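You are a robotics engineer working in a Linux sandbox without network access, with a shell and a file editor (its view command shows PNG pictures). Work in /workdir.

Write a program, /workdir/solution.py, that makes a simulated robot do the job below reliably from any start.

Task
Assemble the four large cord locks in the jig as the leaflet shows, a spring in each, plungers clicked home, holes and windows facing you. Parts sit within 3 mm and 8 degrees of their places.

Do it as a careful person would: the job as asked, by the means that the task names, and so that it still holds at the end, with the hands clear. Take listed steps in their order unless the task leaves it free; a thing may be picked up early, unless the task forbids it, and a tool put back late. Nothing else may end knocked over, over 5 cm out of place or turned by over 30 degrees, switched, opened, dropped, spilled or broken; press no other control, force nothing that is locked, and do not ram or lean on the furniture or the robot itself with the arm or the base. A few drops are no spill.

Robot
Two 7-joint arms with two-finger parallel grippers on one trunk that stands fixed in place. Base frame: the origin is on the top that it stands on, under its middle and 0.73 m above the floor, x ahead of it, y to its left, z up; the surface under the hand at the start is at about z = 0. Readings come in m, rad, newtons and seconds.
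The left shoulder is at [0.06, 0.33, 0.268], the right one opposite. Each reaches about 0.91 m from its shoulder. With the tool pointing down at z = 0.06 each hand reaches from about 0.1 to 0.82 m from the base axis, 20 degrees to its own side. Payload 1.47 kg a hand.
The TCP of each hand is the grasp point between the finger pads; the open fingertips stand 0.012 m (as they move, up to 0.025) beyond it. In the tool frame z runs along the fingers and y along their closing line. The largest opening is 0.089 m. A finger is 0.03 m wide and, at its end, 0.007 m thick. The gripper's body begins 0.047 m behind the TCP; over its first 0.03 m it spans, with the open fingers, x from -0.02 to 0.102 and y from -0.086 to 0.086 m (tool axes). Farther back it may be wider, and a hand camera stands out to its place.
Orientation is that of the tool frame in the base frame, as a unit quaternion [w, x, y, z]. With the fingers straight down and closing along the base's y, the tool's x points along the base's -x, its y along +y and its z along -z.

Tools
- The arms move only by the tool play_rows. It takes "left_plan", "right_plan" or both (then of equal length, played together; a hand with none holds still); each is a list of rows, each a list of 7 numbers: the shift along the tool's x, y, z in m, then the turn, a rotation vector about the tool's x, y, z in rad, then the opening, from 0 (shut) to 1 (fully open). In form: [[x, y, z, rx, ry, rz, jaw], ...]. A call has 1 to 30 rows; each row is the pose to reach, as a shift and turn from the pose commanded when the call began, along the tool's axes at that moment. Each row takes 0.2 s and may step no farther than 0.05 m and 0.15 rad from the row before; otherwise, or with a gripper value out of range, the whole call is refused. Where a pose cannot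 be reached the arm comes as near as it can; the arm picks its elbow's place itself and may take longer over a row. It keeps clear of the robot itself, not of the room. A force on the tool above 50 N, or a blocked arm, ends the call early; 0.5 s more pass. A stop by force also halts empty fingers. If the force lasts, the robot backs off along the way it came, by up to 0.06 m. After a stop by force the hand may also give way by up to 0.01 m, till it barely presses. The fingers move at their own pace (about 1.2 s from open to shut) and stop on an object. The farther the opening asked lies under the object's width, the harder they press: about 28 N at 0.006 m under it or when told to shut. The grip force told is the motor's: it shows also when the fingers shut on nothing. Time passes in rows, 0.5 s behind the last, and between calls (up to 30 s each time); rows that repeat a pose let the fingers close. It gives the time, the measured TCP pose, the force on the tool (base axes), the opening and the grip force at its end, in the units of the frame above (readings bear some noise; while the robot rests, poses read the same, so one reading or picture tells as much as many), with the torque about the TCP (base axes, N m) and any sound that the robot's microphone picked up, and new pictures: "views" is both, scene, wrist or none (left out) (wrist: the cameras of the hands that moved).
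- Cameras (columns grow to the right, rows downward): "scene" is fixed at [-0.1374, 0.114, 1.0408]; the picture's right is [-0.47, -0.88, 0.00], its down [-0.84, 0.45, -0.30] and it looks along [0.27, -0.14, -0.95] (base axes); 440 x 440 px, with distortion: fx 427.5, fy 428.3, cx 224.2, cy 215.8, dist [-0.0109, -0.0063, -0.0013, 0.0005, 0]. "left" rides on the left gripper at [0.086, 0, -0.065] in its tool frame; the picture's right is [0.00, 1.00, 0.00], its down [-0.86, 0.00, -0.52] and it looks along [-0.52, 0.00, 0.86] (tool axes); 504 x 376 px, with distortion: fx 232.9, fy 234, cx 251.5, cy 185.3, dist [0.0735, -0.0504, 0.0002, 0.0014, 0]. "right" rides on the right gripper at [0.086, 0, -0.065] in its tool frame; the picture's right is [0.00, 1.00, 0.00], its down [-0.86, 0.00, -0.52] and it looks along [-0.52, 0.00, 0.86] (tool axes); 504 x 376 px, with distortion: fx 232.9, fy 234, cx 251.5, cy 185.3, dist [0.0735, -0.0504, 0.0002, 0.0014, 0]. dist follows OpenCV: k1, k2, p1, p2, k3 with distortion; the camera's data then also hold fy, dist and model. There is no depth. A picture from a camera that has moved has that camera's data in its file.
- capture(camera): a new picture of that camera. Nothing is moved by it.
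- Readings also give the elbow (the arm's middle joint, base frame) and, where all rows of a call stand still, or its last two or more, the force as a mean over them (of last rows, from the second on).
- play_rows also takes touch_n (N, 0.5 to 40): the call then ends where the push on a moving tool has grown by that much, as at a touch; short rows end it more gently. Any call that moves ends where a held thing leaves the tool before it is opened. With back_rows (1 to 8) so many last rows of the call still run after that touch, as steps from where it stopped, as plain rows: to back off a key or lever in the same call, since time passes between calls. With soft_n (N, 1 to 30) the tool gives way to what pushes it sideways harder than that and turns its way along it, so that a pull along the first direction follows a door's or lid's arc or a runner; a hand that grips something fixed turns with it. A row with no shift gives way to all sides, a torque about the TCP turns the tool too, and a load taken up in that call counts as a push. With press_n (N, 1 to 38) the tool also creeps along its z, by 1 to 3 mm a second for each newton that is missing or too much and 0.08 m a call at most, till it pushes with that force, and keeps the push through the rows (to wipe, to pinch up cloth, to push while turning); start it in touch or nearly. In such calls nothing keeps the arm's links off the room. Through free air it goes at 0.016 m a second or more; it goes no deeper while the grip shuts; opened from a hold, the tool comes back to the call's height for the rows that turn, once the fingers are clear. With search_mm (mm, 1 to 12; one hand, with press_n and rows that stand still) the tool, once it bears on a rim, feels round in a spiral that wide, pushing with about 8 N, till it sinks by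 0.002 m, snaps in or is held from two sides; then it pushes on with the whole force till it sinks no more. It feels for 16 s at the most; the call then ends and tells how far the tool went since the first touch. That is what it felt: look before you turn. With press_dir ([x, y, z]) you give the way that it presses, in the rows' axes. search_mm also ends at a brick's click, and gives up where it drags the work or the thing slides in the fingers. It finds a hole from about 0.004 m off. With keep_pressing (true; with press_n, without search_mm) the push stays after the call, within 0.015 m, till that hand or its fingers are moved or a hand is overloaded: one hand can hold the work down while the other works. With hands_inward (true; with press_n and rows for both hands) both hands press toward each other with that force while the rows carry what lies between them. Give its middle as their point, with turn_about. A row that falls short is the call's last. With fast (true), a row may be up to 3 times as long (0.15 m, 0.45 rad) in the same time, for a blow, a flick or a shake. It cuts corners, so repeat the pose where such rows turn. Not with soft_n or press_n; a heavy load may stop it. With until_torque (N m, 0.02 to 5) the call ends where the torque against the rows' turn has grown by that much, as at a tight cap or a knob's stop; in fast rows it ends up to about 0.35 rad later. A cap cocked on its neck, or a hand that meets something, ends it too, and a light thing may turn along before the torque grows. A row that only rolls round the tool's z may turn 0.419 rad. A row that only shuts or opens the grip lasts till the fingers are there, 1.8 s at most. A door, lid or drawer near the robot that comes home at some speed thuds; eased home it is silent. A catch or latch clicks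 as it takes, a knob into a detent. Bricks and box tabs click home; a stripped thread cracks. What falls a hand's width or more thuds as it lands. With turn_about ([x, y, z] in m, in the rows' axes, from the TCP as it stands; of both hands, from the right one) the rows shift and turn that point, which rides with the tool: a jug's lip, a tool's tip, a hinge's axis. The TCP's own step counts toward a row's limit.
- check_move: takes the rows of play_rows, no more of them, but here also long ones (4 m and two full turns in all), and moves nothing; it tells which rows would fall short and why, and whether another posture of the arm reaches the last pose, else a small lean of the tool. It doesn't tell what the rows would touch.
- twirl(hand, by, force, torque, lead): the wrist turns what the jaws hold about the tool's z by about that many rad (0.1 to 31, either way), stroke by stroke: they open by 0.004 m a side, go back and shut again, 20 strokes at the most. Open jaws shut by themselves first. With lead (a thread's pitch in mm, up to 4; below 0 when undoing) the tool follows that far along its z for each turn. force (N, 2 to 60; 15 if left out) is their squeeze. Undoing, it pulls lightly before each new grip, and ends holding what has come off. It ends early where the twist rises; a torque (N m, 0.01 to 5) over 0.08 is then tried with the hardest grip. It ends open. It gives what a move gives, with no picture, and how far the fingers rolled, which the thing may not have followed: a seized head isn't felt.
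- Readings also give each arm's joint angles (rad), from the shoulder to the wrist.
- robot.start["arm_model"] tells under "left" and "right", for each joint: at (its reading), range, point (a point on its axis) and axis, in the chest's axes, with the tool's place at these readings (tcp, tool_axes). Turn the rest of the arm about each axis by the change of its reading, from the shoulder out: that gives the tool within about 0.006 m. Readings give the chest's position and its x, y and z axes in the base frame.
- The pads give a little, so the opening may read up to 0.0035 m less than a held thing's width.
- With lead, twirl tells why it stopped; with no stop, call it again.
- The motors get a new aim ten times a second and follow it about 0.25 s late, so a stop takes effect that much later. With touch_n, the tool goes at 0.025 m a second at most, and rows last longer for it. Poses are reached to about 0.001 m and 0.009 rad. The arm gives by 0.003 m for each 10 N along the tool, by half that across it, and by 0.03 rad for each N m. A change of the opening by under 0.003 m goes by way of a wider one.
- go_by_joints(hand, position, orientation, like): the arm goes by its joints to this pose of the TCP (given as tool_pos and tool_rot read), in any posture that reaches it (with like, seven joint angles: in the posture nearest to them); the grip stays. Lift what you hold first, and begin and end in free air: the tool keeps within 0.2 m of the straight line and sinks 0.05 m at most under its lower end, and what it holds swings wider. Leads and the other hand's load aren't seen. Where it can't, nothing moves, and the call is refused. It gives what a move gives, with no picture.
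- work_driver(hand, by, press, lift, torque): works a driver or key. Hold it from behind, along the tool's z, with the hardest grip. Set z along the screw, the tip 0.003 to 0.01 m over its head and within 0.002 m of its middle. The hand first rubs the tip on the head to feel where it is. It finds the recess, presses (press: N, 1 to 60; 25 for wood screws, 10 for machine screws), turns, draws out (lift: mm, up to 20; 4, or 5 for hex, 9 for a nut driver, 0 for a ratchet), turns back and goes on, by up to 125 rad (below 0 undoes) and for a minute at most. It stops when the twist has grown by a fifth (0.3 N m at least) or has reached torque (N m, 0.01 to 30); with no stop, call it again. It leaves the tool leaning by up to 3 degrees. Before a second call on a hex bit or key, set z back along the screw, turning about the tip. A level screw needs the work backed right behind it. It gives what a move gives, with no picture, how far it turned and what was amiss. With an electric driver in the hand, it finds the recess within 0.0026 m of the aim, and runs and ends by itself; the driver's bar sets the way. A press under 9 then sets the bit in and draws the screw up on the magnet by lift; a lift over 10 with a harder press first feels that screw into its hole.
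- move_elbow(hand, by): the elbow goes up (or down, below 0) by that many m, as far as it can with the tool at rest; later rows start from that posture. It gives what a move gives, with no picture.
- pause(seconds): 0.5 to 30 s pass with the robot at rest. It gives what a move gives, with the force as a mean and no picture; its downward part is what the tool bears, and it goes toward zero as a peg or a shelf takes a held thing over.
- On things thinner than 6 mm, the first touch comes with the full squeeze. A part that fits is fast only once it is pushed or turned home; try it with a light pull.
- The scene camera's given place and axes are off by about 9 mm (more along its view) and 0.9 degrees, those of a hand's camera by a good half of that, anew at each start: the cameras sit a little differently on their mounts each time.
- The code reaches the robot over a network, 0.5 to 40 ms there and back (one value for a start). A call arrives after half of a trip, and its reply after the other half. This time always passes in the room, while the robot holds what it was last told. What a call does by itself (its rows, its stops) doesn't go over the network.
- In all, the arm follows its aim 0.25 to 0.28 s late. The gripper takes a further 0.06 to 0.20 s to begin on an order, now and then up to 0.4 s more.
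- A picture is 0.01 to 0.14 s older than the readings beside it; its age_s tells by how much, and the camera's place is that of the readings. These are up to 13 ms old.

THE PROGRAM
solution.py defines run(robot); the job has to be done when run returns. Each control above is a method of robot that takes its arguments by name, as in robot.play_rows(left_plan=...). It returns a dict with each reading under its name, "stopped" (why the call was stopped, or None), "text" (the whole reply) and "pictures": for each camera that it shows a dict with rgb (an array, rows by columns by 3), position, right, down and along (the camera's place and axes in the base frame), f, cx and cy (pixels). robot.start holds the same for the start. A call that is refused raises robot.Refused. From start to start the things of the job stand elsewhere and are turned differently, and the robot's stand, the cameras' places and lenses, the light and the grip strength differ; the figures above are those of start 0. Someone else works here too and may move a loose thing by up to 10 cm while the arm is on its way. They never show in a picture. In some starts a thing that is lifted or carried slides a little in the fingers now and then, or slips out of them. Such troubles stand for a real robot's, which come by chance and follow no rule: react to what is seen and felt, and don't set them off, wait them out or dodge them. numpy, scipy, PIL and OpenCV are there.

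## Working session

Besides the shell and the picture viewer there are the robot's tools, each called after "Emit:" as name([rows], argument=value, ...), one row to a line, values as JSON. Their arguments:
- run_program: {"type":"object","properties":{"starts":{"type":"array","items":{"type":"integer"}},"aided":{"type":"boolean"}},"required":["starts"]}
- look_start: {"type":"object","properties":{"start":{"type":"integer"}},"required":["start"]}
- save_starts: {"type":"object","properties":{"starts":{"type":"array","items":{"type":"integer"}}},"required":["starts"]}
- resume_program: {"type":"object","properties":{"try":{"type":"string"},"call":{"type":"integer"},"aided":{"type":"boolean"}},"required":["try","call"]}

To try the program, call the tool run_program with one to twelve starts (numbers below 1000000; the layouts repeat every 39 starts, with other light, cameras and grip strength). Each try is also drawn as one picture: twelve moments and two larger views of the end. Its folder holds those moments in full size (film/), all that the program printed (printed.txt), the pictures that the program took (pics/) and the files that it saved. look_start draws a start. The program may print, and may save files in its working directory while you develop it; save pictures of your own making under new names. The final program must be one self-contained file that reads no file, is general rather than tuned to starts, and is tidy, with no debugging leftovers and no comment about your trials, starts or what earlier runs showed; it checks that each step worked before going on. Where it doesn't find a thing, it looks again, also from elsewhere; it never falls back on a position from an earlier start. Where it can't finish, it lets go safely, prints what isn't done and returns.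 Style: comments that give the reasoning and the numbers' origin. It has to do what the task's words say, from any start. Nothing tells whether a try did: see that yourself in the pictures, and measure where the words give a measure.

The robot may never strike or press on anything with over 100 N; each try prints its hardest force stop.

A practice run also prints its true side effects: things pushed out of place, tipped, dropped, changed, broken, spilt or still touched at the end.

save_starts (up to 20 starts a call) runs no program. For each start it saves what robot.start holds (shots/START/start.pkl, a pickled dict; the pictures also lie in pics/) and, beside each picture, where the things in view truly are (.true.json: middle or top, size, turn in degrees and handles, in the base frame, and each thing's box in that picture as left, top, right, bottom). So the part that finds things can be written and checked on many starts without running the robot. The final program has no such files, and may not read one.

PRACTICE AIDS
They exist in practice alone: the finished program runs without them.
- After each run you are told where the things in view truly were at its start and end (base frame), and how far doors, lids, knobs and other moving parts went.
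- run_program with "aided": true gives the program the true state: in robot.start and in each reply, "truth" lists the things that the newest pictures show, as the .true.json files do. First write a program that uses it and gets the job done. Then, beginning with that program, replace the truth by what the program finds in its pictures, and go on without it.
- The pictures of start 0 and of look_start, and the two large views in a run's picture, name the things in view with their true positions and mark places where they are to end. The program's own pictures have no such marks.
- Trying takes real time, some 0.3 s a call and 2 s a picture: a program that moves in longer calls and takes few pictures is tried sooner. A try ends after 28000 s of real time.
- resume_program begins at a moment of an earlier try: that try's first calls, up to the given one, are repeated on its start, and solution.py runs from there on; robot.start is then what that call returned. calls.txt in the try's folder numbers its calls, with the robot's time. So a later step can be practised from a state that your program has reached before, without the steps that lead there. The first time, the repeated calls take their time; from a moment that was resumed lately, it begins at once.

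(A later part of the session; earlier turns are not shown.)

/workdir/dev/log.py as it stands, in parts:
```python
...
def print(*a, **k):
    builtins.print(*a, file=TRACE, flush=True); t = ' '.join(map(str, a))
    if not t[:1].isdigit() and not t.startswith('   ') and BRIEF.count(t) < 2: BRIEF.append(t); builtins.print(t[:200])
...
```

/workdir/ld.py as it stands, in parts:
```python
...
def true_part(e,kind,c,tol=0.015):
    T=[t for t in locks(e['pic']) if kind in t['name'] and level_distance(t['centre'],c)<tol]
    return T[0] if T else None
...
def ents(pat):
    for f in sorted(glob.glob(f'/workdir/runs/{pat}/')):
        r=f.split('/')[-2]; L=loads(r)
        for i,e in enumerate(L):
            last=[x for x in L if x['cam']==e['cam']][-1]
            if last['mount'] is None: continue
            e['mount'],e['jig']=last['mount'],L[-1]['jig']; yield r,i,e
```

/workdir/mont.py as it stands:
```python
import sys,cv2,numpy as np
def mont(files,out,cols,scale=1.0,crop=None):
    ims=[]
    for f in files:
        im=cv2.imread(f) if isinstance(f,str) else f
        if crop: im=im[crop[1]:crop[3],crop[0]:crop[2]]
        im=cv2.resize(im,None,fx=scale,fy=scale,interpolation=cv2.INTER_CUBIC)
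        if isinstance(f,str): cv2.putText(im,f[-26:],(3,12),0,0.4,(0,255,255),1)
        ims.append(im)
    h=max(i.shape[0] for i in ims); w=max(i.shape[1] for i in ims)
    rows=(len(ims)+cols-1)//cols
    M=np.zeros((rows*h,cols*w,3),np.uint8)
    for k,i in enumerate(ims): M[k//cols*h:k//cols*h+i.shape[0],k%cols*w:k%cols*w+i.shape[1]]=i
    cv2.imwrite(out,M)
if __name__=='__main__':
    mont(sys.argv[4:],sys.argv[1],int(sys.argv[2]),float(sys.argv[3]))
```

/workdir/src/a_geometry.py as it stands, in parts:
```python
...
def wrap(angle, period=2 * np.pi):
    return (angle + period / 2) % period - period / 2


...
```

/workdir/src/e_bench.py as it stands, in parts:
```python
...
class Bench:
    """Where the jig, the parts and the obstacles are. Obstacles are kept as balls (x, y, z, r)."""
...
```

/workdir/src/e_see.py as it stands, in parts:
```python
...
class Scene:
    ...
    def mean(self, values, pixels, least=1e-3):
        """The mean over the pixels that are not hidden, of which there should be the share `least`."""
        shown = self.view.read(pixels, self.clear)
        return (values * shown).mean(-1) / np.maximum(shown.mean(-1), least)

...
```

Emit:
run_program(starts=[128,120,123,125,132,133,135,139], aided=true)

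```text
start 128: the program ran to its end; ended at 745 s after 323 calls; force stops 0; side effects: none; picture: runs/028_start128/film.png
truly, at the start (base frame, m): large lock shell middle [0.199, 0.034, 0.011], turned 26.0 degrees; lock spring middle [0.396, 0.053, 0.007], turned -76.0 degrees; large lock shell middle [0.133, -0.011, 0.011], turned -14.0 degrees; lock spring middle [0.282, 0.222, 0.007], turned 172.0 degrees; large lock shell middle [0.05, 0.226, 0.011], turned 60.0 degrees; lock spring middle [0.417, -0.042, 0.007], turned -121.0 degrees; large lock shell middle [0.404, 0.258, 0.011], turned -83.0 degrees; lock spring middle [0.341, 0.175, 0.007], turned -129.0 degrees; large lock plunger middle [0.214, -0.255, 0.01], turned -63.0 degrees; large lock plunger middle [0.22, -0.099, 0.01], turned -19.0 degrees; large lock plunger middle [0.154, -0.156, 0.01], turned -42.0 degrees; large lock plunger middle [0.306, -0.051, 0.01], turned 91.0 degrees; stock carton middle [0.585, 0.353, 0.147], turned -85.0 degrees; stock carton middle [0.585, 0.347, 0.105], turned -89.0 degrees; stock carton middle [0.585, 0.353, 0.063], turned -93.0 degrees; cord lock leaflet middle [0.554, 0.07, 0.133], turned -90.0 degrees
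truly, at the end (base frame, m): large lock shell middle [0.265, 0.145, 0.026], turned -91.0 degrees; large lock shell middle [0.264, 0.095, 0.026], turned -89.0 degrees; lock spring middle [0.266, 0.047, 0.024], turned -135.0 degrees; large lock shell middle [0.266, 0.047, 0.027], turned 90.0 degrees; large lock shell middle [0.265, -0.004, 0.026], turned 90.0 degrees; large lock plunger middle [0.266, 0.047, 0.037], turned -91.0 degrees; large lock plunger middle [0.265, -0.004, 0.037], turned 89.0 degrees; large lock plunger middle [0.265, 0.145, 0.037], turned -90.0 degrees; large lock plunger middle [0.264, 0.095, 0.037], turned -90.0 degrees; black buckle body middle [0.294, -0.392, 0.007], turned -82.0 degrees; buckle leaflet middle [0.554, -0.63, 0.133], turned -90.0 degrees; red buckle body middle [0.203, -0.392, 0.006], turned -80.0 degrees; blue buckle body middle [0.376, -0.393, 0.006], turned -84.0 degrees; yellow buckle body middle [0.294, -0.32, 0.006], turned -104.0 degrees; stock carton middle [0.585, 0.353, 0.147], turned -85.0 degrees; green buckle body middle [0.213, -0.317, 0.006], turned -95.0 degrees
SPRING 3 upright [2]
All four locks are assembled.

start 120: the program ran to its end; ended at 832 s after 355 calls; force stops 0; side effects: none; picture: runs/028_start120/film.png
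truly, at the start (base frame, m): large lock shell middle [0.451, 0.58, 0.011], turned -152.0 degrees; lock spring middle [0.235, 0.413, 0.007], turned -124.0 degrees; large lock shell middle [0.376, 0.73, 0.011], turned -111.0 degrees; lock spring middle [0.244, 0.194, 0.007], turned -56.0 degrees; large lock shell middle [0.454, 0.644, 0.011], turned 76.0 degrees; lock spring middle [0.283, 0.472, 0.007], turned -145.0 degrees; large lock shell middle [0.232, 0.504, 0.011], turned -166.0 degrees; large lock plunger middle [0.353, 0.381, 0.01], turned -77.0 degrees; large lock plunger middle [0.399, 0.062, 0.01], turned -77.0 degrees; large lock plunger middle [0.328, 0.172, 0.01], turned -136.0 degrees; large lock plunger middle [0.343, 0.249, 0.01], turned 85.0 degrees; yellow buckle body middle [0.344, 0.03, 0.006], turned -104.0 degrees; black buckle body middle [0.344, -0.042, 0.007], turned -82.0 degrees; blue buckle body middle [0.426, -0.043, 0.006], turned -84.0 degrees; green buckle body middle [0.263, 0.033, 0.006], turned -95.0 degrees; red buckle body middle [0.253, -0.042, 0.006], turned -80.0 degrees
truly, at the end (base frame, m): large lock shell middle [0.315, 0.495, 0.026], turned 89.0 degrees; large lock shell middle [0.313, 0.345, 0.026], turned -90.0 degrees; lock spring middle [0.316, 0.393, 0.024], turned -107.0 degrees; large lock shell middle [0.316, 0.393, 0.026], turned -91.0 degrees; large lock shell middle [0.315, 0.444, 0.026], turned 89.0 degrees; large lock plunger middle [0.315, 0.495, 0.037], turned -91.0 degrees; large lock plunger middle [0.315, 0.444, 0.037], turned -91.0 degrees; large lock plunger middle [0.315, 0.393, 0.037], turned -90.0 degrees; large lock plunger middle [0.313, 0.345, 0.037], turned 90.0 degrees; spring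 block middle [0.41, 0.42, 0.006], turned -90.0 degrees; stock carton middle [0.635, 0.703, 0.147], turned -85.0 degrees; cord lock leaflet middle [0.608, 0.415, 0.133], turned -89.0 degrees; stock carton middle [0.635, 0.697, 0.105], turned -89.0 degrees
SPRING 3 leans [25]
SPRING 3 leans [25]
The spring in shell 3 leans; rocking the shell.
All four locks are assembled.

start 123: the program ran to its end; ended at 910 s after 401 calls; force stops 0; side effects: none; picture: runs/028_start123/film.png
truly, at the start (base frame, m): large lock shell middle [0.401, 0.298, 0.011], turned 18.0 degrees; lock spring middle [0.208, 0.027, 0.007], turned -90.0 degrees; large lock shell middle [0.172, 0.353, 0.011], turned 89.0 degrees; large lock shell middle [0.232, 0.28, 0.011], turned -94.0 degrees; lock spring middle [0.388, -0.034, 0.007], turned -151.0 degrees; large lock shell middle [0.174, 0.158, 0.011], turned -91.0 degrees; lock spring middle [0.216, 0.001, 0.007], turned -41.0 degrees; large lock plunger middle [0.209, -0.131, 0.01], turned 139.0 degrees; large lock plunger middle [0.352, 0.08, 0.01], turned -139.0 degrees; large lock plunger middle [0.278, -0.094, 0.01], turned 176.0 degrees; large lock plunger middle [0.389, -0.196, 0.01], turned 18.0 degrees; cord lock leaflet middle [0.593, 0.117, 0.133], turned -91.0 degrees; spring block middle [0.41, 0.12, 0.006], turned -90.0 degrees; stock carton middle [0.635, 0.403, 0.147], turned -85.0 degrees; stock carton middle [0.635, 0.397, 0.105], turned -89.0 degrees; stock carton middle [0.635, 0.403, 0.063], turned -93.0 degrees
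truly, at the end (base frame, m): large lock shell middle [0.317, 0.095, 0.026], turned 90.0 degrees; large lock shell middle [0.316, 0.043, 0.027], turned 90.0 degrees; large lock shell middle [0.314, 0.196, 0.026], turned -89.0 degrees; lock spring middle [0.317, 0.095, 0.024], turned -84.0 degrees; large lock shell middle [0.316, 0.147, 0.027], turned -90.0 degrees; large lock plunger middle [0.317, 0.095, 0.037], turned 90.0 degrees; large lock plunger middle [0.316, 0.146, 0.037], turned -90.0 degrees; large lock plunger middle [0.314, 0.196, 0.037], turned -91.0 degrees; large lock plunger middle [0.316, 0.043, 0.037], turned 91.0 degrees; red buckle body middle [0.253, -0.342, 0.006], turned -80.0 degrees; black buckle body middle [0.344, -0.342, 0.007], turned -82.0 degrees; buckle leaflet middle [0.604, -0.58, 0.133], turned -90.0 degrees; blue buckle body middle [0.426, -0.343, 0.006], turned -84.0 degrees; stock carton middle [0.635, 0.403, 0.147], turned -85.0 degrees; green buckle body middle [0.263, -0.267, 0.006], turned -95.0 degrees; yellow buckle body middle [0.344, -0.27, 0.006], turned -104.0 degrees
Setback: the beige shell is not where it was.
Setback: the beige shell is not where it was.
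SPRING 2 leans [31]
SPRING 2 leans [31]
The spring in shell 2 leans; rocking the shell.
SPRING 2 upright [2]
All four locks are assembled.

start 125: the program ran to its end; ended at 756 s after 342 calls; force stops 0; side effects: none; picture: runs/028_start125/film.png
truly, at the start (base frame, m): large lock shell middle [0.197, -0.013, 0.011], turned 58.0 degrees; lock spring middle [0.302, 0.116, 0.007], turned -43.0 degrees; large lock shell middle [0.189, 0.174, 0.011], turned -60.0 degrees; large lock shell middle [0.349, 0.196, 0.011], turned -18.0 degrees; lock spring middle [0.301, 0.266, 0.007], turned -45.0 degrees; large lock shell middle [0.17, 0.234, 0.011], turned -88.0 degrees; lock spring middle [0.279, -0.163, 0.007], turned -90.0 degrees; large lock plunger middle [0.315, -0.152, 0.01], turned -45.0 degrees; large lock plunger middle [0.096, -0.048, 0.01], turned -132.0 degrees; large lock plunger middle [0.217, 0.123, 0.01], turned -34.0 degrees; large lock plunger middle [0.139, -0.22, 0.01], turned 104.0 degrees; stock carton middle [0.585, 0.353, 0.147], turned -85.0 degrees; stock carton middle [0.585, 0.347, 0.105], turned -89.0 degrees; cord lock leaflet middle [0.551, 0.074, 0.133], turned -90.0 degrees; stock carton middle [0.585, 0.353, 0.063], turned -93.0 degrees; spring block middle [0.36, 0.07, 0.006], turned -90.0 degrees
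truly, at the end (base frame, m): large lock shell middle [0.266, 0.145, 0.026], turned 90.0 degrees; large lock shell middle [0.264, 0.095, 0.026], turned -90.0 degrees; large lock shell middle [0.266, 0.045, 0.026], turned -90.0 degrees; large lock shell middle [0.266, -0.005, 0.026], turned 89.0 degrees; lock spring middle [0.265, 0.045, 0.024], turned -155.0 degrees; large lock plunger middle [0.266, 0.045, 0.037], turned 90.0 degrees; large lock plunger middle [0.264, 0.095, 0.037], turned -89.0 degrees; large lock plunger middle [0.266, 0.145, 0.037], turned -91.0 degrees; large lock plunger middle [0.266, -0.005, 0.037], turned 92.0 degrees; black buckle body middle [0.294, -0.392, 0.007], turned -82.0 degrees; buckle leaflet middle [0.554, -0.63, 0.133], turned -90.0 degrees; red buckle body middle [0.203, -0.392, 0.006], turned -80.0 degrees; blue buckle body middle [0.376, -0.393, 0.006], turned -84.0 degrees; yellow buckle body middle [0.294, -0.32, 0.006], turned -104.0 degrees; stock carton middle [0.585, 0.353, 0.147], turned -85.0 degrees; green buckle body middle [0.213, -0.317, 0.006], turned -95.0 degrees
All four locks are assembled.

start 132: the program ran to its end; ended at 910 s after 396 calls; force stops 0; side effects: none; picture: runs/028_start132/film.png
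truly, at the start (base frame, m): large lock shell middle [0.18, 0.403, 0.011], turned 119.0 degrees; lock spring middle [0.2, 0.149, 0.007], turned 53.0 degrees; large lock shell middle [0.206, 0.315, 0.011], turned -121.0 degrees; lock spring middle [0.207, 0.455, 0.007], turned 124.0 degrees; large lock shell middle [0.088, 0.413, 0.011], turned 140.0 degrees; lock spring middle [0.227, 0.405, 0.007], turned 144.0 degrees; large lock shell middle [0.365, 0.576, 0.011], turned -40.0 degrees; lock spring middle [0.229, 0.08, 0.007], turned 68.0 degrees; large lock plunger middle [0.317, 0.327, 0.01], turned 112.0 degrees; large lock plunger middle [0.282, 0.152, 0.01], turned -114.0 degrees; large lock plunger middle [0.356, 0.506, 0.01], turned -73.0 degrees; large lock plunger middle [0.182, 0.256, 0.01], turned 26.0 degrees; yellow buckle body middle [0.294, -0.02, 0.006], turned -104.0 degrees; cord spool middle [0.555, -0.055, 0.038], turned -52.0 degrees; cord spool middle [0.575, 0.1, 0.038], turned -160.0 degrees; blue buckle body middle [0.376, -0.093, 0.006], turned -84.0 degrees
truly, at the end (base frame, m): large lock shell middle [0.267, 0.445, 0.026], turned -91.0 degrees; lock spring middle [0.264, 0.344, 0.024], turned 15.0 degrees; large lock shell middle [0.264, 0.394, 0.026], turned -92.0 degrees; large lock shell middle [0.264, 0.344, 0.026], turned 90.0 degrees; large lock shell middle [0.266, 0.295, 0.026], turned -91.0 degrees; large lock plunger middle [0.267, 0.445, 0.037], turned 90.0 degrees; large lock plunger middle [0.264, 0.394, 0.037], turned -90.0 degrees; large lock plunger middle [0.264, 0.344, 0.037], turned 89.0 degrees; large lock plunger middle [0.266, 0.295, 0.037], turned -91.0 degrees; spring block middle [0.36, 0.37, 0.006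], turned -90.0 degrees; cord lock leaflet middle [0.522, 0.371, 0.133], turned -90.0 degrees; buckle leaflet middle [0.554, -0.33, 0.133], turned -90.0 degrees
All four locks are assembled.

start 133: the program ran to its end; ended at 767 s after 330 calls; force stops 0; side effects: none; picture: runs/028_start133/film.png
truly, at the start (base frame, m): large lock shell middle [0.131, 0.083, 0.011], turned 60.0 degrees; large lock shell middle [0.245, 0.247, 0.011], turned -19.0 degrees; large lock shell middle [0.338, 0.296, 0.011], turned -45.0 degrees; lock spring middle [0.307, 0.184, 0.007], turned 45.0 degrees; large lock shell middle [0.21, 0.081, 0.011], turned -27.0 degrees; lock spring middle [0.313, 0.061, 0.007], turned 1.0 degrees; large lock plunger middle [0.382, -0.046, 0.01], turned 109.0 degrees; large lock plunger middle [0.301, 0.118, 0.01], turned 78.0 degrees; large lock plunger middle [0.068, -0.118, 0.01], turned 3.0 degrees; large lock plunger middle [0.231, -0.102, 0.01], turned -17.0 degrees; stock carton middle [0.585, 0.353, 0.147], turned -85.0 degrees; cord lock leaflet middle [0.554, 0.07, 0.133], turned -90.0 degrees; stock carton middle [0.585, 0.347, 0.105], turned -89.0 degrees; stock carton middle [0.585, 0.353, 0.063], turned -93.0 degrees; cord spool middle [0.575, -0.2, 0.038], turned -160.0 degrees; spring block middle [0.36, 0.07, 0.006], turned -90.0 degrees
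truly, at the end (base frame, m): large lock shell middle [0.265, 0.146, 0.026], turned 90.0 degrees; large lock shell middle [0.266, -0.005, 0.026], turned 90.0 degrees; large lock shell middle [0.265, 0.044, 0.026], turned -89.0 degrees; lock spring middle [0.265, 0.044, 0.024], turned 23.0 degrees; large lock shell middle [0.265, 0.095, 0.026], turned -88.0 degrees; large lock plunger middle [0.265, 0.146, 0.037], turned 90.0 degrees; large lock plunger middle [0.265, 0.095, 0.037], turned 93.0 degrees; large lock plunger middle [0.265, 0.044, 0.037], turned 89.0 degrees; large lock plunger middle [0.266, -0.005, 0.037], turned 90.0 degrees; black buckle body middle [0.294, -0.392, 0.007], turned -82.0 degrees; buckle leaflet middle [0.554, -0.63, 0.133], turned -90.0 degrees; red buckle body middle [0.203, -0.392, 0.006], turned -80.0 degrees; blue buckle body middle [0.376, -0.393, 0.006], turned -84.0 degrees; yellow buckle body middle [0.294, -0.32, 0.006], turned -104.0 degrees; stock carton middle [0.585, 0.353, 0.147], turned -85.0 degrees; green buckle body middle [0.213, -0.317, 0.006], turned -95.0 degrees
The beige shell in nest 4 is turned by 13 degrees; turning it back.
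All four locks are assembled.

start 135: the program ran to its end; ended at 750 s after 314 calls; force stops 0; side effects: none; picture: runs/028_start135/film.png
truly, at the start (base frame, m): large lock shell middle [0.207, 0.166, 0.011], turned 173.0 degrees; large lock shell middle [0.178, 0.054, 0.011], turned -73.0 degrees; large lock shell middle [0.309, 0.03, 0.011], turned 179.0 degrees; large lock shell middle [0.31, 0.287, 0.011], turned 87.0 degrees; lock spring middle [0.335, -0.05, 0.007], turned 53.0 degrees; large lock plunger middle [0.235, -0.097, 0.01], turned -168.0 degrees; large lock plunger middle [0.22, 0.085, 0.01], turned -150.0 degrees; large lock plunger middle [0.367, -0.117, 0.01], turned 43.0 degrees; large lock plunger middle [0.188, -0.2, 0.01], turned 122.0 degrees; cord lock leaflet middle [0.554, 0.07, 0.133], turned -90.0 degrees; spring block middle [0.36, 0.07, 0.006], turned -90.0 degrees; cord spool middle [0.575, -0.2, 0.038], turned -160.0 degrees; stock carton middle [0.585, 0.353, 0.147], turned -85.0 degrees; stock carton middle [0.585, 0.347, 0.105], turned -89.0 degrees; cord spool middle [0.615, -0.28, 0.038], turned -104.0 degrees; stock carton middle [0.585, 0.353, 0.063], turned -93.0 degrees
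truly, at the end (base frame, m): large lock shell middle [0.265, 0.044, 0.026], turned -90.0 degrees; large lock shell middle [0.267, 0.094, 0.027], turned 89.0 degrees; large lock shell middle [0.266, 0.144, 0.026], turned -88.0 degrees; lock spring middle [0.265, 0.044, 0.024], turned 44.0 degrees; large lock shell middle [0.265, -0.006, 0.026], turned 89.0 degrees; large lock plunger middle [0.266, 0.144, 0.037], turned -89.0 degrees; large lock plunger middle [0.266, 0.094, 0.037], turned 91.0 degrees; large lock plunger middle [0.265, 0.044, 0.037], turned 89.0 degrees; large lock plunger middle [0.265, -0.006, 0.037], turned -91.0 degrees; black buckle body middle [0.294, -0.392, 0.007], turned -82.0 degrees; buckle leaflet middle [0.554, -0.63, 0.133], turned -90.0 degrees; red buckle body middle [0.203, -0.392, 0.006], turned -80.0 degrees; blue buckle body middle [0.376, -0.393, 0.006], turned -84.0 degrees; yellow buckle body middle [0.294, -0.32, 0.006], turned -104.0 degrees; stock carton middle [0.585, 0.353, 0.147], turned -85.0 degrees; green buckle body middle [0.213, -0.317, 0.006], turned -95.0 degrees
SPRING 2 upright [2]
All four locks are assembled.

start 139: the program ran to its end; ended at 736 s after 307 calls; force stops 0; side effects: none; picture: runs/028_start139/film.png
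truly, at the start (base frame, m): large lock shell middle [0.677, -0.388, 0.011], turned -119.0 degrees; large lock shell middle [0.542, -0.459, 0.011], turned 84.0 degrees; lock spring middle [0.431, -0.372, 0.007], turned -105.0 degrees; large lock shell middle [0.419, -0.507, 0.011], turned -115.0 degrees; large lock shell middle [0.456, -0.323, 0.011], turned 128.0 degrees; lock spring middle [0.537, -0.391, 0.007], turned -90.0 degrees; large lock plunger middle [0.346, -0.262, 0.01], turned -160.0 degrees; large lock plunger middle [0.573, -0.271, 0.01], turned -13.0 degrees; large lock plunger middle [0.456, -0.396, 0.01], turned 131.0 degrees; large lock plunger middle [0.313, -0.295, 0.01], turned -9.0 degrees; spring block middle [0.361, -0.516, 0.006], turned 135.0 degrees; cord lock leaflet middle [0.224, -0.653, 0.133], turned 134.0 degrees; green buckle body middle [0.191, -0.138, 0.006], turned 130.0 degrees
truly, at the end (base frame, m): large lock shell middle [0.41, -0.431, 0.026], turned 135.0 degrees; large lock shell middle [0.444, -0.468, 0.026], turned -46.0 degrees; lock spring middle [0.373, -0.395, 0.024], turned 143.0 degrees; large lock shell middle [0.48, -0.501, 0.026], turned -44.0 degrees; large lock shell middle [0.373, -0.395, 0.026], turned -45.0 degrees; lock spring middle [0.48, -0.501, 0.024], turned 120.0 degrees; large lock plunger middle [0.41, -0.431, 0.037], turned 136.0 degrees; large lock plunger middle [0.373, -0.395, 0.037], turned -46.0 degrees; large lock plunger middle [0.48, -0.501, 0.037], turned 135.0 degrees; large lock plunger middle [0.444, -0.468, 0.037], turned 136.0 degrees; cord lock leaflet middle [0.224, -0.653, 0.133], turned 134.0 degrees; spring block middle [0.361, -0.516, 0.006], turned 135.0 degrees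; stock carton middle [0.402, -0.875, 0.147], turned 140.0 degrees; cord spool middle [0.018, -0.477, 0.038], turned 65.0 degrees; stock carton middle [0.397, -0.871, 0.105], turned 136.0 degrees; stock carton middle [0.402, -0.875, 0.063], turned 132.0 degrees
SPRING 1 leans [37]
SPRING 1 leans [37]
The spring in shell 1 leans; rocking the shell.
Setback: the right arm was stopped on its way.
All four locks are assembled.
```

```bash
cd /workdir && cat > m11.py <<'EOF'
from ld import *
for pat in sys.argv[1:]:
  S={}
  for r,i,e in ents(pat):
    if not e['nest']: continue
    b=Bench(*e['jig']); nest=b.nests[e['nest']-1]
    if abs(wrap(b.yaw))>0.3: continue
    true=np.array([np.round((nest.centre[0]-0.015)/0.05)*0.05+0.015,np.round((nest.centre[1]-0.045)/0.05)*0.05+0.045,0.026])
    t=true_part(e,'shell',nest.centre); k='shell' if 'check_shell' in e['tag'] else 'spring' if 'check_spring' in e['tag'] else 'plunger' if 'check_plunger' in e['tag'] else None
    if t and k: S.setdefault((r[-3:],nest.number),{'est':np.r_[(nest.centre-true)[:2]*1000,0]})[k]=np.r_[(np.array(t['centre'])-true)*1000,t['tilt']]
  for k in ('est','shell','spring','plunger'):
    x=np.array([s[k] for s in S.values() if k in s]); d=np.hypot(*x[:,:2].T); print(pat,k,len(x),x[:,:2].mean(0).round(2),'rms',np.sqrt((d**2).mean()).round(2),'max',d.max().round(1),'>1.9:',(d>1.9).sum(),'raised',(x[:,2]>0.5).sum())
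  for k,s in S.items():
    if max(np.hypot(*v[:2]) for v in s.values())>1.9: print('   ',k,{a:v.round(1).tolist() for a,v in s.items()})
EOF
python m11.py '027*' '028*'; for s in 123; do python ev.py 028_start$s 0 130 | cut -c1-900; done;  grep -n -B4 -A2 "stopped on its way" runs/028_start139/trace.txt | cut -c1-330; grep -n -B22 -A3 "turned by 13" runs/028_start133/trace.txt | cut -c1-230
```

```text
027* est 32 [0.37 0.07] rms 1.09 max 1.7 >1.9: 0 raised 0
027* shell 32 [0.66 0.12] rms 1.31 max 2.2 >1.9: 6 raised 1
027* spring 32 [0.66 0.16] rms 1.27 max 2.2 >1.9: 5 raised 1
027* plunger 32 [-0.09 -0.09] rms 1.12 max 2.0 >1.9: 3 raised 1
    ('117', 1) {'est': [1.5, 0.3, 0.0], 'shell': [1.0, -0.0, 0.0, 0.0], 'spring': [1.0, -0.0, 0.0, 0.0], 'plunger': [2.0, -0.0, 0.0, 1.0]}
    ('117', 2) {'est': [1.1, 0.3, 0.0], 'shell': [1.0, 0.0, 0.0, 0.0], 'spring': [1.0, 0.0, 0.0, 0.0], 'plunger': [-2.0, 0.0, 0.0, 0.0]}
    ('118', 2) {'est': [-0.6, 0.7, 0.0], 'shell': [2.0, -0.0, 0.0, 1.0], 'spring': [2.0, -0.0, 0.0, 1.0], 'plunger': [1.0, -0.0, 0.0, 0.0]}
    ('118', 4) {'est': [-0.5, 0.7, 0.0], 'shell': [2.0, 0.0, 0.0, 1.0], 'spring': [2.0, 0.0, 0.0, 1.0], 'plunger': [1.0, 0.0, 0.0, 0.0]}
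    ('129', 2) {'est': [1.1, -0.6, 0.0], 'shell': [0.0, 2.0, 0.0, 1.0], 'spring': [0.0, 2.0, 0.0, 1.0], 'plunger': [1.0, 0.0, 0.0, 0.0]}
    ('130', 3) {'est': [-0.4, 0.9, 0.0], 'shell': [2.0, 0.0, 0.0, 1.0], 'spring': [2.0, 0.0, 0.0, 1.0], 'plunger': [-0.0, -1.0, 0.0, 0.0]}
    ('130', 4) {'est': [-1.0, 0.9, 0.0], 'shell': [-0.0, 1.0, 0.0, 0.0], 'spring': [-0.0, 1.0, 0.0, 0.0], 'plunger': [-2.0, 0.0, 0.0, 1.0]}
    ('143', 1) {'est': [1.2, -1.2, 0.0], 'shell': [1.0, 2.0, 1.0, 3.0], 'spring': [1.0, 2.0, 1.0, 2.0], 'plunger': [1.0, 0.0, 0.0, 0.0]}
    ('143', 2) {'est': [1.2, -1.2, 0.0], 'shell': [1.0, -2.0, 0.0, 2.0], 'spring': [1.0, -1.0, 0.0, 1.0], 'plunger': [-0.0, 1.0, 0.0, 0.0]}
028* est 28 [-0.1   0.18] rms 0.91 max 1.8 >1.9: 0 raised 0
028* shell 28 [ 0.61 -0.04] rms 1.34 max 2.2 >1.9: 6 raised 1
028* spring 28 [ 0.57 -0.04] rms 1.32 max 2.2 >1.9: 6 raised 1
028* plunger 28 [ 0.32 -0.18] rms 1.44 max 2.2 >1.9: 8 raised 4
    ('120', 1) {'est': [0.1, -0.6, 0.0], 'shell': [2.0, 0.0, 0.0, 1.0], 'spring': [2.0, 0.0, 0.0, 0.0], 'plunger': [-0.0, 0.0, 0.0, 0.0]}
    ('120', 3) {'est': [-1.1, -0.6, 0.0], 'shell': [1.0, -1.0, 0.0, 1.0], 'spring': [1.0, -1.0, 0.0, 1.0], 'plunger': [1.0, -2.0, 0.0, 1.0]}
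    ('120', 4) {'est': [-1.6, -0.6, 0.0], 'shell': [-1.0, -0.0, 0.0, 0.0], 'spring': [-1.0, -0.0, 0.0, 0.0], 'plunger': [-2.0, -0.0, 0.0, 1.0]}
    ('123', 2) {'est': [-0.0, 0.7, 0.0], 'shell': [1.0, 1.0, 0.0, 2.0], 'spring': [1.0, 1.0, 0.0, 2.0], 'plunger': [1.0, 2.0, 1.0, 2.0]}
    ('123', 3) {'est': [-0.5, 0.7, 0.0], 'shell': [1.0, -1.0, 0.0, 0.0], 'spring': [1.0, -1.0, 0.0, 0.0], 'plunger': [2.0, 0.0, 0.0, 1.0]}
    ('123', 4) {'est': [-0.9, 0.7, 0.0], 'shell': [1.0, 0.0, 0.0, 0.0], 'spring': [1.0, 0.0, 0.0, 0.0], 'plunger': [1.0, -2.0, 1.0, 2.0]}
    ('125', 4) {'est': [0.3, 0.4, 0.0], 'shell': [2.0, 0.0, 0.0, 1.0], 'spring': [2.0, 0.0, 0.0, 1.0], 'plunger': [1.0, 0.0, 0.0, 0.0]}
    ('128', 3) {'est': [-0.7, -0.2, 0.0], 'shell': [1.0, 2.0, 1.0, 2.0], 'spring': [1.0, 2.0, 1.0, 2.0], 'plunger': [1.0, 2.0, 1.0, 2.0]}
    ('132', 1) {'est': [1.5, 0.2, 0.0], 'shell': [1.0, -1.0, 0.0, 0.0], 'spring': [1.0, -1.0, 0.0, 0.0], 'plunger': [2.0, 0.0, 0.0, 1.0]}
    ('133', 3) {'est': [-0.7, 0.5, 0.0], 'shell': [0.0, -2.0, 0.0, 1.0], 'spring': [0.0, -2.0, 0.0, 1.0], 'plunger': [0.0, -1.0, 0.0, 0.0]}
    ('135', 1) {'est': [1.4, 0.3, 0.0], 'shell': [2.0, -0.0, 0.0, 1.0], 'spring': [2.0, -0.0, 0.0, 1.0], 'plunger': [1.0, -1.0, 0.0, 0.0]}
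    ('135', 2) {'est': [0.9, 0.3, 0.0], 'shell': [2.0, -1.0, 0.0, 2.0], 'spring': [2.0, -1.0, 0.0, 2.0], 'plunger': [2.0, -1.0, 1.0, 2.0]}
P c blsh(231.5,279.6)b11.6 sl*14 blsh(230.3,281.1)b12.2 53:GRIP(l237,279,31,173,15 o 0.0272 g 8.9) 59:DOWN(l322,298,31,163,15)
 c blsh(314.5,300.2)b9.5 c blsh(314.6,299.5)b12.0 blsh(315.7,300.6)b14.6 68:GRIP(l317,299,31,163,0 o 0.0273 g 7.8) 73:DO(l317,195,51,179,0)
 c blsh(314.4,196.7)b11.7 c blsh(314.2,196.)b12.5 c besh(172.5,158.8)b5.4 besh(172.8,159.6)b8.3 85:GRIP(l176,159,31,177,6 o 0.0274 g 8.4) 91:DO(l318,145,51,179,6)
 c besh(314.5,146.6)b8.6 c c blsh(399.4,300.4)b7.8 blsh(400.3,299.9)b9.8 101:GRIP(l401,299,32,108,-0 o 0.0267 g 9.1) 106:DO(l316,94,49,179,0)
 c blsh(314.8,95.2)b11.6 c blsh(315.1,94.7)b14.1 X c besh(170.9,354.6)b3.2 besh(186.,351.1)b-0.9T 116:Setback: the beige shell is not where it was.
 sl X c besh(169.9,354.1)b7.9 sl*3 
401-305 [699+2.2] do/attempt/take_turn/check_plunger/inspect t734 r 12 [ 347.1 -405.    87.7] [-159.6   37.9] o 0.0607 g 0.1 F [-0.4, -0.3, -0.2] 
402-     #98 spring [0.373, -0.395, 0.024] y-37 t2; shell [0.373, -0.395, 0.026] y-45 t2; plunger [0.373, -0.395, 0.037] y-46 t2 
403-      plunger 4 0.5
404-307 [702+1.1] do/attempt/withdraw/park/move_high t736 r 13 [ 304.4 -533.3  288.5] [-151.7    6.8] o 0.0607 g 0.0 F [0.0, 0.5, -0.5] {'stopped': 'stopped in row 9 (right hand): the arm was blocked (forearm on something outside); the com'}
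405:Setback: the right arm was stopped on its way.
406-All four locks are assembled.
103-82 [220+4.6] do/attempt/take_turn/check_shell/study_shell/study/go_close t199 l 20 [296.2  37.3  73.2] [-10.6  37.9] o 0.0583 g 0.2 F [-0.2, 0.0, -0.7] 
104-     #23 shell [0.265, 0.043, 0.026] y-89 t1 
105-       add seen black shell [264.9  44.   26. ] b13.1 -> black shell [264.4  44.   26. ] b50.0 y89.7 hs0.67 es0.00
106-84 [225+4.3] do/attempt/take_turn/fetch/find/study/go_close t205 l 25 [261.5 276.2  57.7] [60.  37.8] o 0.0583 g 0.1 F [0.4, -0.7, 0.1] 
107-     #24 shell [0.245, 0.247, 0.011] y-19 t0 
108-       update_map blpl7 bepl10 stsp5 stsp16 bepl12 blpl0 stsp10 bepl-3 besh15
109-       add seen beige shell [244.  248.4  11. ] b8.8 -> beige shell [244.  248.3  11. ] b50.0 y-19.5 hs0.79 es0.00
110-86 [231+4.1] do/attempt/take_turn/fetch/pick/grip/hover t212 l 24 [246.7 243.1  56.7] [110.4   6.1] o 0.0365 g 0.1 F [0.0, 0.5, -0.3] 
111-     #25 shell [0.245, 0.247, 0.011] y-19 t0 
112-       add seen beige shell [243.8 249.2  11. ] b7.5 -> beige shell [243.9 248.8  11. ] b50.0 y-19.8 hs0.92 es0.00
113-87 [236+1.9] do/attempt/take_turn/fetch/pick/grip/feel_for/straight t214 l 6 [245.4 246.7  31.7] [110.5   6.1] o 0.0365 g 0.1 F [0.7, 0.0, -0.1] 
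114-88 [238+1.4] do/attempt/take_turn/fetch/pick/grip/set_jaw t215 l 1 [245.4 246.7  31.7] [110.4   5.9] o 0.0275 g 18.0 F [-0.4, 0.6, 0.5] 
115-89 [239+2.9] do/attempt/take_turn/fetch/pick/lift t217 l 8 [247.8 239.5  95.4] [110.6   6. ] o 0.0275 g 17.6 F [0.7, 0.9, 0.5] 
116-90 [242+2.0] do/attempt/take_turn/put_shell/bring_over/raise_elbow move_elbow  [[-0.0611, 0.4262, 0.5239], [-0.0774, -0.3376, 0.5332]] t: 217.9 left_tool_pos: [0.2476, 0.2396, 0.0953] left_tool_rot: [-0.029, 0.821, -0.569, -0.
117-92 [244+7.3] do/attempt/take_turn/put_shell/bring_over t223 l 25 [266.2  -3.3  61.8] [-139.9    6.2] o 0.0271 g 16.9 F [0.2, 0.3, -0.1] 
118-     #26 shell [0.266, -0.004, 0.042] y-77 t1 tool[ 1.6  1.1 19.9] held[ 0.6  0.  20.8]
119-93 [252+1.4] do/attempt/take_turn/put_shell/feel_for/straight t225 l 3 [266.6  -3.8  51. ] [-139.9    6.2] o 0.0271 g 16.3 F [-0.8, -1.0, -0.5] 
120-94 [253+0.8] do/attempt/take_turn/put_shell/let_go/set_jaw t226 l 1 [266.6  -3.8  50.9] [-139.9    6.2] o 0.0355 g 0.1 F [0.1, 1.0, 0.1] 
121-95 [254+1.1] do/attempt/take_turn/put_shell/let_go/lift t227 l 6 [269.2  -2.   81.8] [-139.9    6.2] o 0.0355 g 0.2 F [1.2, -0.3, 0.4] 
122-97 [255+3.1] do/attempt/take_turn/check_shell/study_shell/study/go_close t231 l 18 [232.4  -5.6  72.9] [-179.9   38.1] o 0.0582 g 0.0 F [0.1, -0.3, 0.0] 
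123-     #27 shell [0.265, -0.005, 0.026] y-78 t0 
124-       add seen beige shell [263.9  -4.1  26. ] b10.9 -> beige shell [263.5  -4.2  26. ] b50.0 y-77.4 hs0.76 es0.00
125:The beige shell in nest 4 is turned by 13 degrees; turning it back.
126-99 [260+3.1] do/attempt/take_turn/check_shell/square_up/grip/hover t236 l 16 [264.3  -5.   78.9] [-167.4    0.3] o 0.0356 g 0.2 F [-0.5, 0.2, -0.6] 
127-     #28 shell [0.265, -0.005, 0.026] y-78 t0 
128-       add seen beige shell [265.9  -3.9  26. ] b3.8 -> beige shell [265.3  -4.5  26. ] b50.0 y-77.3 hs0.78 es0.00
```

```bash
cd /workdir; ls; wc -l src/*.py; cat src/j_job.py
```

```text
b1.out
b1.py
b2.py
b3.py
b4.py
base.py
bel.pkl
build.py
c1.py
c2.py
c3.py
c4.py
c5.py
cal.pkl
cal0.npy
col.pkl
cr.py
d1.py
d2.py
dev
e1.py
ends.pkl
ev.py
ex.py
f1.py
f2.py
f3.py
f4.py
f5.py
feat.pkl
g1.py
g2.py
g3.py
g4.py
g5.py
g6.py
h1.py
h2.py
holes.pkl
id.pkl
j1.py
j2.py
j3.py
j4.py
j5.py
jigs.pkl
k1.py
k10.py
k11.py
k12.py
k13.py
k14.py
k15.py
k16.py
k2.py
k3.py
k4.py
k5.py
k6.py
k7.py
k8.py
k9.py
kinds.pkl
lay.py
lay2.py
ld.py
m1.py
m10.py
m11.py
m2.py
m3.py
m4.py
m5.py
m6.py
m7.py
m8.py
m9.py
meas.pkl
mont.py
off.py
old
p1.py
p2.py
p3.py
p4.py
p5.py
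p6.py
p7.py
pics
pl.pkl
post.pkl
q1.py
q10.py
q2.py
q3.py
q4.py
q5.py
q6.py
q7.py
q8.py
q9.py
runs
s1.py
s10.py
s11.py
s12.py
s13.py
s14.py
s15.py
s16.py
s17.py
s18.py
s19.py
s2.py
s20.py
s3.py
s4.py
s5.py
s6.py
s7.py
s8.py
s9.py
shots
sight.pkl
solution.py
src
start0
su.py
t1.py
t2.py
t3.py
t4.py
t5.py
tr.py
trace.txt
v
why.py
    93 src/a_geometry.py
    75 src/b_shapes.py
   109 src/c_camera.py
    49 src/d_outline.py
   106 src/d_part.py
    65 src/d_vision.py
    61 src/d_zcal.py
   157 src/e_bench.py
   242 src/e_see.py
   114 src/e_study.py
    49 src/e_tell.py
   208 src/f_arm.py
   106 src/g_move.py
   222 src/h_find.py
   194 src/i_handle.py
   228 src/j_job.py
  2078 total


# ---------------------------------------------------------------- the job

class Job(Handler):
    """Each part is put in and then checked in a picture; what a check finds amiss is put right, or taken out again."""

    MOST_TURNS = 16            # of putting in and checking, for one part of one lock; it takes two if all goes well
    MOST_ASKEW = 5 * DEG       # the task allows 8 degrees, and a picture tells a shell's turn to within 2
    ROCKING = 28 * DEG         # a spring leans by up to 42 degrees, and tips back from under 27

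    def bring_over(self, nest, foot_height):
        """Hold the part over the nest, its hole along the jig's front-to-back line. Returns that pose."""
        arm, held = self.main, self.main.held
        middle = nest.parts.get(SPRING, nest).centre  # a shell has 2 mm of play; its spring shows where it sits
        askew = 0 if held.hole is None else wrap(bearing(tool_axes(np.r_[0, 0, 0, 0, arm.grip_pitch]) @ held.hole), np.pi)
        poses = poses_holding(at_height(middle, foot_height + held.kind.height / 2), held.centre,
                              self.bench.yaw - askew + np.array([np.pi, 0]), arm.grip_pitch)
        poses = poses[self.room(arm, poses, arm.opening) > 1 * MM]
        chosen = self.travel(arm, poses)
        if chosen is None:
            raise Setback(f"nest {nest.number} is out of reach")
        return poses[chosen]

    def put_shell(self, nest):
        """The fingers cannot enter the nest: they let go just above the jig."""
        arm = self.main
        over = self.bring_over(nest, JIG_TOP + 6 * MM)
        arm.feel_for(shifted(over, (JIG_TOP + 1 * MM - hand_corners(over, arm.opening)[:, 2].min()) * UP))
        self.let_go(arm)

    def put_spring(self, nest):
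        """Its fall drives it into the pocket at the bottom of the bore."""
        self.bring_over(nest, SHELL_TOP + 6 * MM)
        self.let_go(self.main)

    def put_plunger(self, nest):
        arm, gap = self.main, 4 * MM
        over = self.bring_over(nest, SHELL_TOP + gap)
        if has_turned(self.scene(arm, NEST_FLOOR), arm.held.moved(arm.place, arm.axes)):  # once clicked, it turns no more
            raise Setback("the plunger has turned in the fingers")
        if arm.feel_for(shifted(over, -(gap + 5 * MM) * UP)) > 2.5 * MM:
            nest.expect(SPRING)
            raise Setback(f"the plunger does not enter shell {nest.number}")
        # It clicks at about 5 N. The aim is 4 mm too deep, as the arm gives and the plunger may slide in the pads.
        for force in (9, 14):
            arm.straight(shifted(over, (FOOT_IN_JIG[PLUNGER] - SHELL_TOP - gap - 4 * MM) * UP), touch_n=force)
            if "snap" in str(arm.reply.get("heard")):
                break
        self.let_go(arm)

    def miss(self, kind, nest):
        del nest.parts[kind]
        self.lost_near(nest.centre, dropped=True)
        raise Setback(f"there is no {kind.name} in nest {nest.number}")

    def askew(self, part):
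        return wrap(bearing(part.hole) - self.bench.yaw, np.pi)

    def square_up(self, part, nest, study=None):
        """Turn a part where it sits, till its hole runs from front to back."""
        print(f"The {part} in nest {nest.number} is turned by {self.askew(part) / DEG:.0f} degrees; turning it back.")
        arm = self.main
        if not self.grip(arm, part, self.jig_grasps(part, nest), study):
            raise Setback(f"the {part} in nest {nest.number} cannot be gripped")
        part = arm.held.moved(arm.place, arm.axes)
        arm.straight(poses_holding(part.centre, arm.held.centre, arm.pose[3] - self.askew(part), arm.pose[4]))
        self.let_go(arm)

    def study_shell(self, nest):
        """Close looks at the shell that should be in a nest. It must not stay on the map as a loose part."""
        nest.expect(SHELL)
        shell = replace(nest.parts[SHELL], hole=heading(self.bench.yaw))
        try:
            return self.study(shell) or self.miss(SHELL, nest)
        finally:
            self.bench.forget(shell)

    def check_shell(self, nest):
        study = self.study_shell(nest)
        shell = study.part
        if shell.colour != nest.colour or not shell.upright:
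            print(f"The shell in nest {nest.number} does not sit right; taking it out again.")
            self.move_into_open(study)
        elif abs(self.askew(shell)) > self.MOST_ASKEW:
            self.square_up(shell, nest, study)
        else:
            nest.unchecked.discard(SHELL)

    def inspect(self, nest, poses, opening, see, in_place):
        """What `see` finds in the nest, or None. Anything amiss is believed only after looks from three sides."""
        findings, poses = [], poses[self.room(self.main, poses, opening) > 5 * MM]
        while len(findings) < 3 and (chosen := self.travel(self.main, poses, opening)) is not None:
            findings.append(see())
            if findings[-1] and in_place(findings[-1]):
                break
            poses = poses[np.abs(wrap(poses[:, 3] - poses[chosen, 3])) > 35 * DEG]
        if not findings:
            raise Setback(f"nest {nest.number} cannot be looked at")
        return next(filter(None, reversed(findings)), None)

    def check_spring(self, nest):
        arm, opening = self.main, 0.015
        yaws, pitches = grid(np.arange(12) * 30 * DEG, np.array([-12, 0]) * DEG).T
        poses = poses_holding(at_height(nest.centre, 0.12), MOUNT_PLACE, yaws, pitches)
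        poses[:, 2] += np.maximum(LOOK_HEIGHT - hand_corners(poses, opening)[..., 2].min(1), 0)
        spring = self.inspect(nest, poses[np.argsort(arm.effort(poses) + pitches / (4 * DEG))], opening,
                              lambda: see_spring(arm.view(), nest), lambda spring: spring.upright)
        if spring is None:
            self.miss(SPRING, nest)
        if spring.upright:
            nest.parts[SPRING] = spring
            nest.unchecked.discard(SPRING)
        else:
            print(f"The spring in shell {nest.number} leans; rocking the shell.")
            self.rock(nest, bearing(spring.axis))

    def rock(self, nest, way):
        """Take the shell up, tilt it to and fro this way so that its spring tips into the pocket, and put it back."""
        arm = self.main
        study = self.study_shell(nest)
        if not (study.part.upright and self.pick(arm, study, self.jig_grasps(study.part, nest, way))):
            raise Setback(f"shell {nest.number} cannot be gripped")
        spots = np.vstack([nest.centre, self.free_spots()])
        spots = at_height(spots[np.argsort(level_distance(spots, nest.centre))], arm.clear_height + 0.02)
        pitches = arm.grip_pitch + self.ROCKING * np.array([0, 1, -1, 1, -1, 0])
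        swings = poses_holding(spots[:, None], arm.held.centre, np.full((len(spots), 1), arm.pose[3]), pitches)
        swings = swings[(self.room(arm, swings.reshape(-1, 5), arm.opening).reshape(len(spots), -1) > 10 * MM).all(1)]
        chosen = self.travel(arm, swings[:, 0], look=False)
        if chosen is not None:
            for pose in swings[chosen, 1:]:
                arm.straight(pose)
        self.put_shell(nest)
        nest.expect(SHELL)

    def check_plunger(self, nest):
        arm, home, opening = self.main, nest.parts[PLUNGER], 0.06
        stances, yaws = grid(np.arange(3), self.bench.yaw + np.array([205, 155, 25, -25, 180, 0]) * DEG).T
        poses = self.close_poses(home, self.STANCES[stances.astype(int)], yaws)

        def is_home(plunger):  # it then shows 1 mm high; one that only rests on its spring stands 3 mm higher still
            return plunger.centre[2] < home.centre[2] + 2.4 * MM

        plunger = self.inspect(nest, poses[would_see(poses, opening, home.centre)], opening,
                               lambda: see_plunger(self.scene(arm, NEST_FLOOR), nest), is_home)
        if plunger is None:
            self.miss(PLUNGER, nest)
        if is_home(plunger):
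            nest.unchecked.discard(PLUNGER)
            return
        print(f"The plunger in shell {nest.number} is not home; taking it out again.")
        self.survey()
        plunger.floor = SHELL_TOP
        if not self.grip(arm, plunger, self.relay_grasps(arm, plunger)):
            raise Setback(f"the plunger in shell {nest.number} cannot be gripped")
        self.bench.take_out(plunger)
        nest.expect(SPRING)
        self.set_down(arm, arm.grip_pitch)

    def take_turn(self, kind, nest):
        put, check = {SHELL: (self.put_shell, self.check_shell), SPRING: (self.put_spring, self.check_spring),
                      PLUNGER: (self.put_plunger, self.check_plunger)}[kind]
        if kind in nest.parts:
            check(nest)
        else:
            self.fetch(kind, nest)
            put(nest)
            nest.expect(kind)

    def recover(self):
        """After a setback: get the hands clear and empty, and look for what they have lost."""
        for arm in self.arms:
            lost, arm.held = (None, arm.held) if arm.grips else (arm.held, None)
            arm.lift()
            if arm.held:
                self.set_down(arm, arm.grip_pitch)
            if lost:
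                self.lost_near(arm.place, dropped=True)
                for nest in self.bench.nests:  # it may have fallen in
                    if level_distance(nest.centre, arm.place) < 0.04 and (lost.kind is SHELL or SHELL in nest.parts):
                        nest.expect(lost.kind)
                self.survey()

    def attempt(self, step, *arguments):
        """Run a step; returns the setback that it met, if any."""
        try:
            step(*arguments)
        except (Setback, self.robot.Refused) as setback:
            print(f"Setback: {setback}.")
            return setback
        return None

    def assemble(self):
        """All shells, then all springs, then all plungers. A lock that is stuck does not hold up the others."""
        tasks = [(kind, nest) for kind in FOOT_IN_JIG for nest in self.bench.nests]
        turns, setback = dict.fromkeys(tasks, 0), None
        while True:
            undone = [(kind, nest) for kind, nest in tasks if not nest.has(kind)]
            stuck = {nest for kind, nest in undone if turns[kind, nest] >= self.MOST_TURNS}
            task = next(((kind, nest) for kind, nest in undone if nest not in stuck), None)
            if task is None:
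                return [f"the {kind.name} of lock {nest.number}" for kind, nest in undone]
            setback = self.attempt(self.recover) if setback else self.attempt(self.take_turn, *task)
            turns[task] += self.MOST_TURNS if isinstance(setback, DeadEnd) else 1

    def withdraw(self, arm):
        """End with the hand empty and well clear of the work."""
        arm.lift()
        if arm.held and self.attempt(self.set_down, arm, arm.grip_pitch) and arm.held:
            arm.feel_for(arm.pose * [1, 1, 0, 1, 1])  # there is no better place than right here
            self.let_go(arm)
        self.park(arm)

    def do(self):
        for _ in range(3):
            if not self.attempt(self.locate_jig):
                break
        else:
            print("Not done: any of the locks, as the jig was not found.")
            return
        undone = self.assemble()
        for arm in self.arms:
            self.attempt(self.withdraw, arm)
        print(f"Not done: {', '.join(undone)}." if undone else "All four locks are assembled.")


def run(robot):
    Job(robot).do()
```

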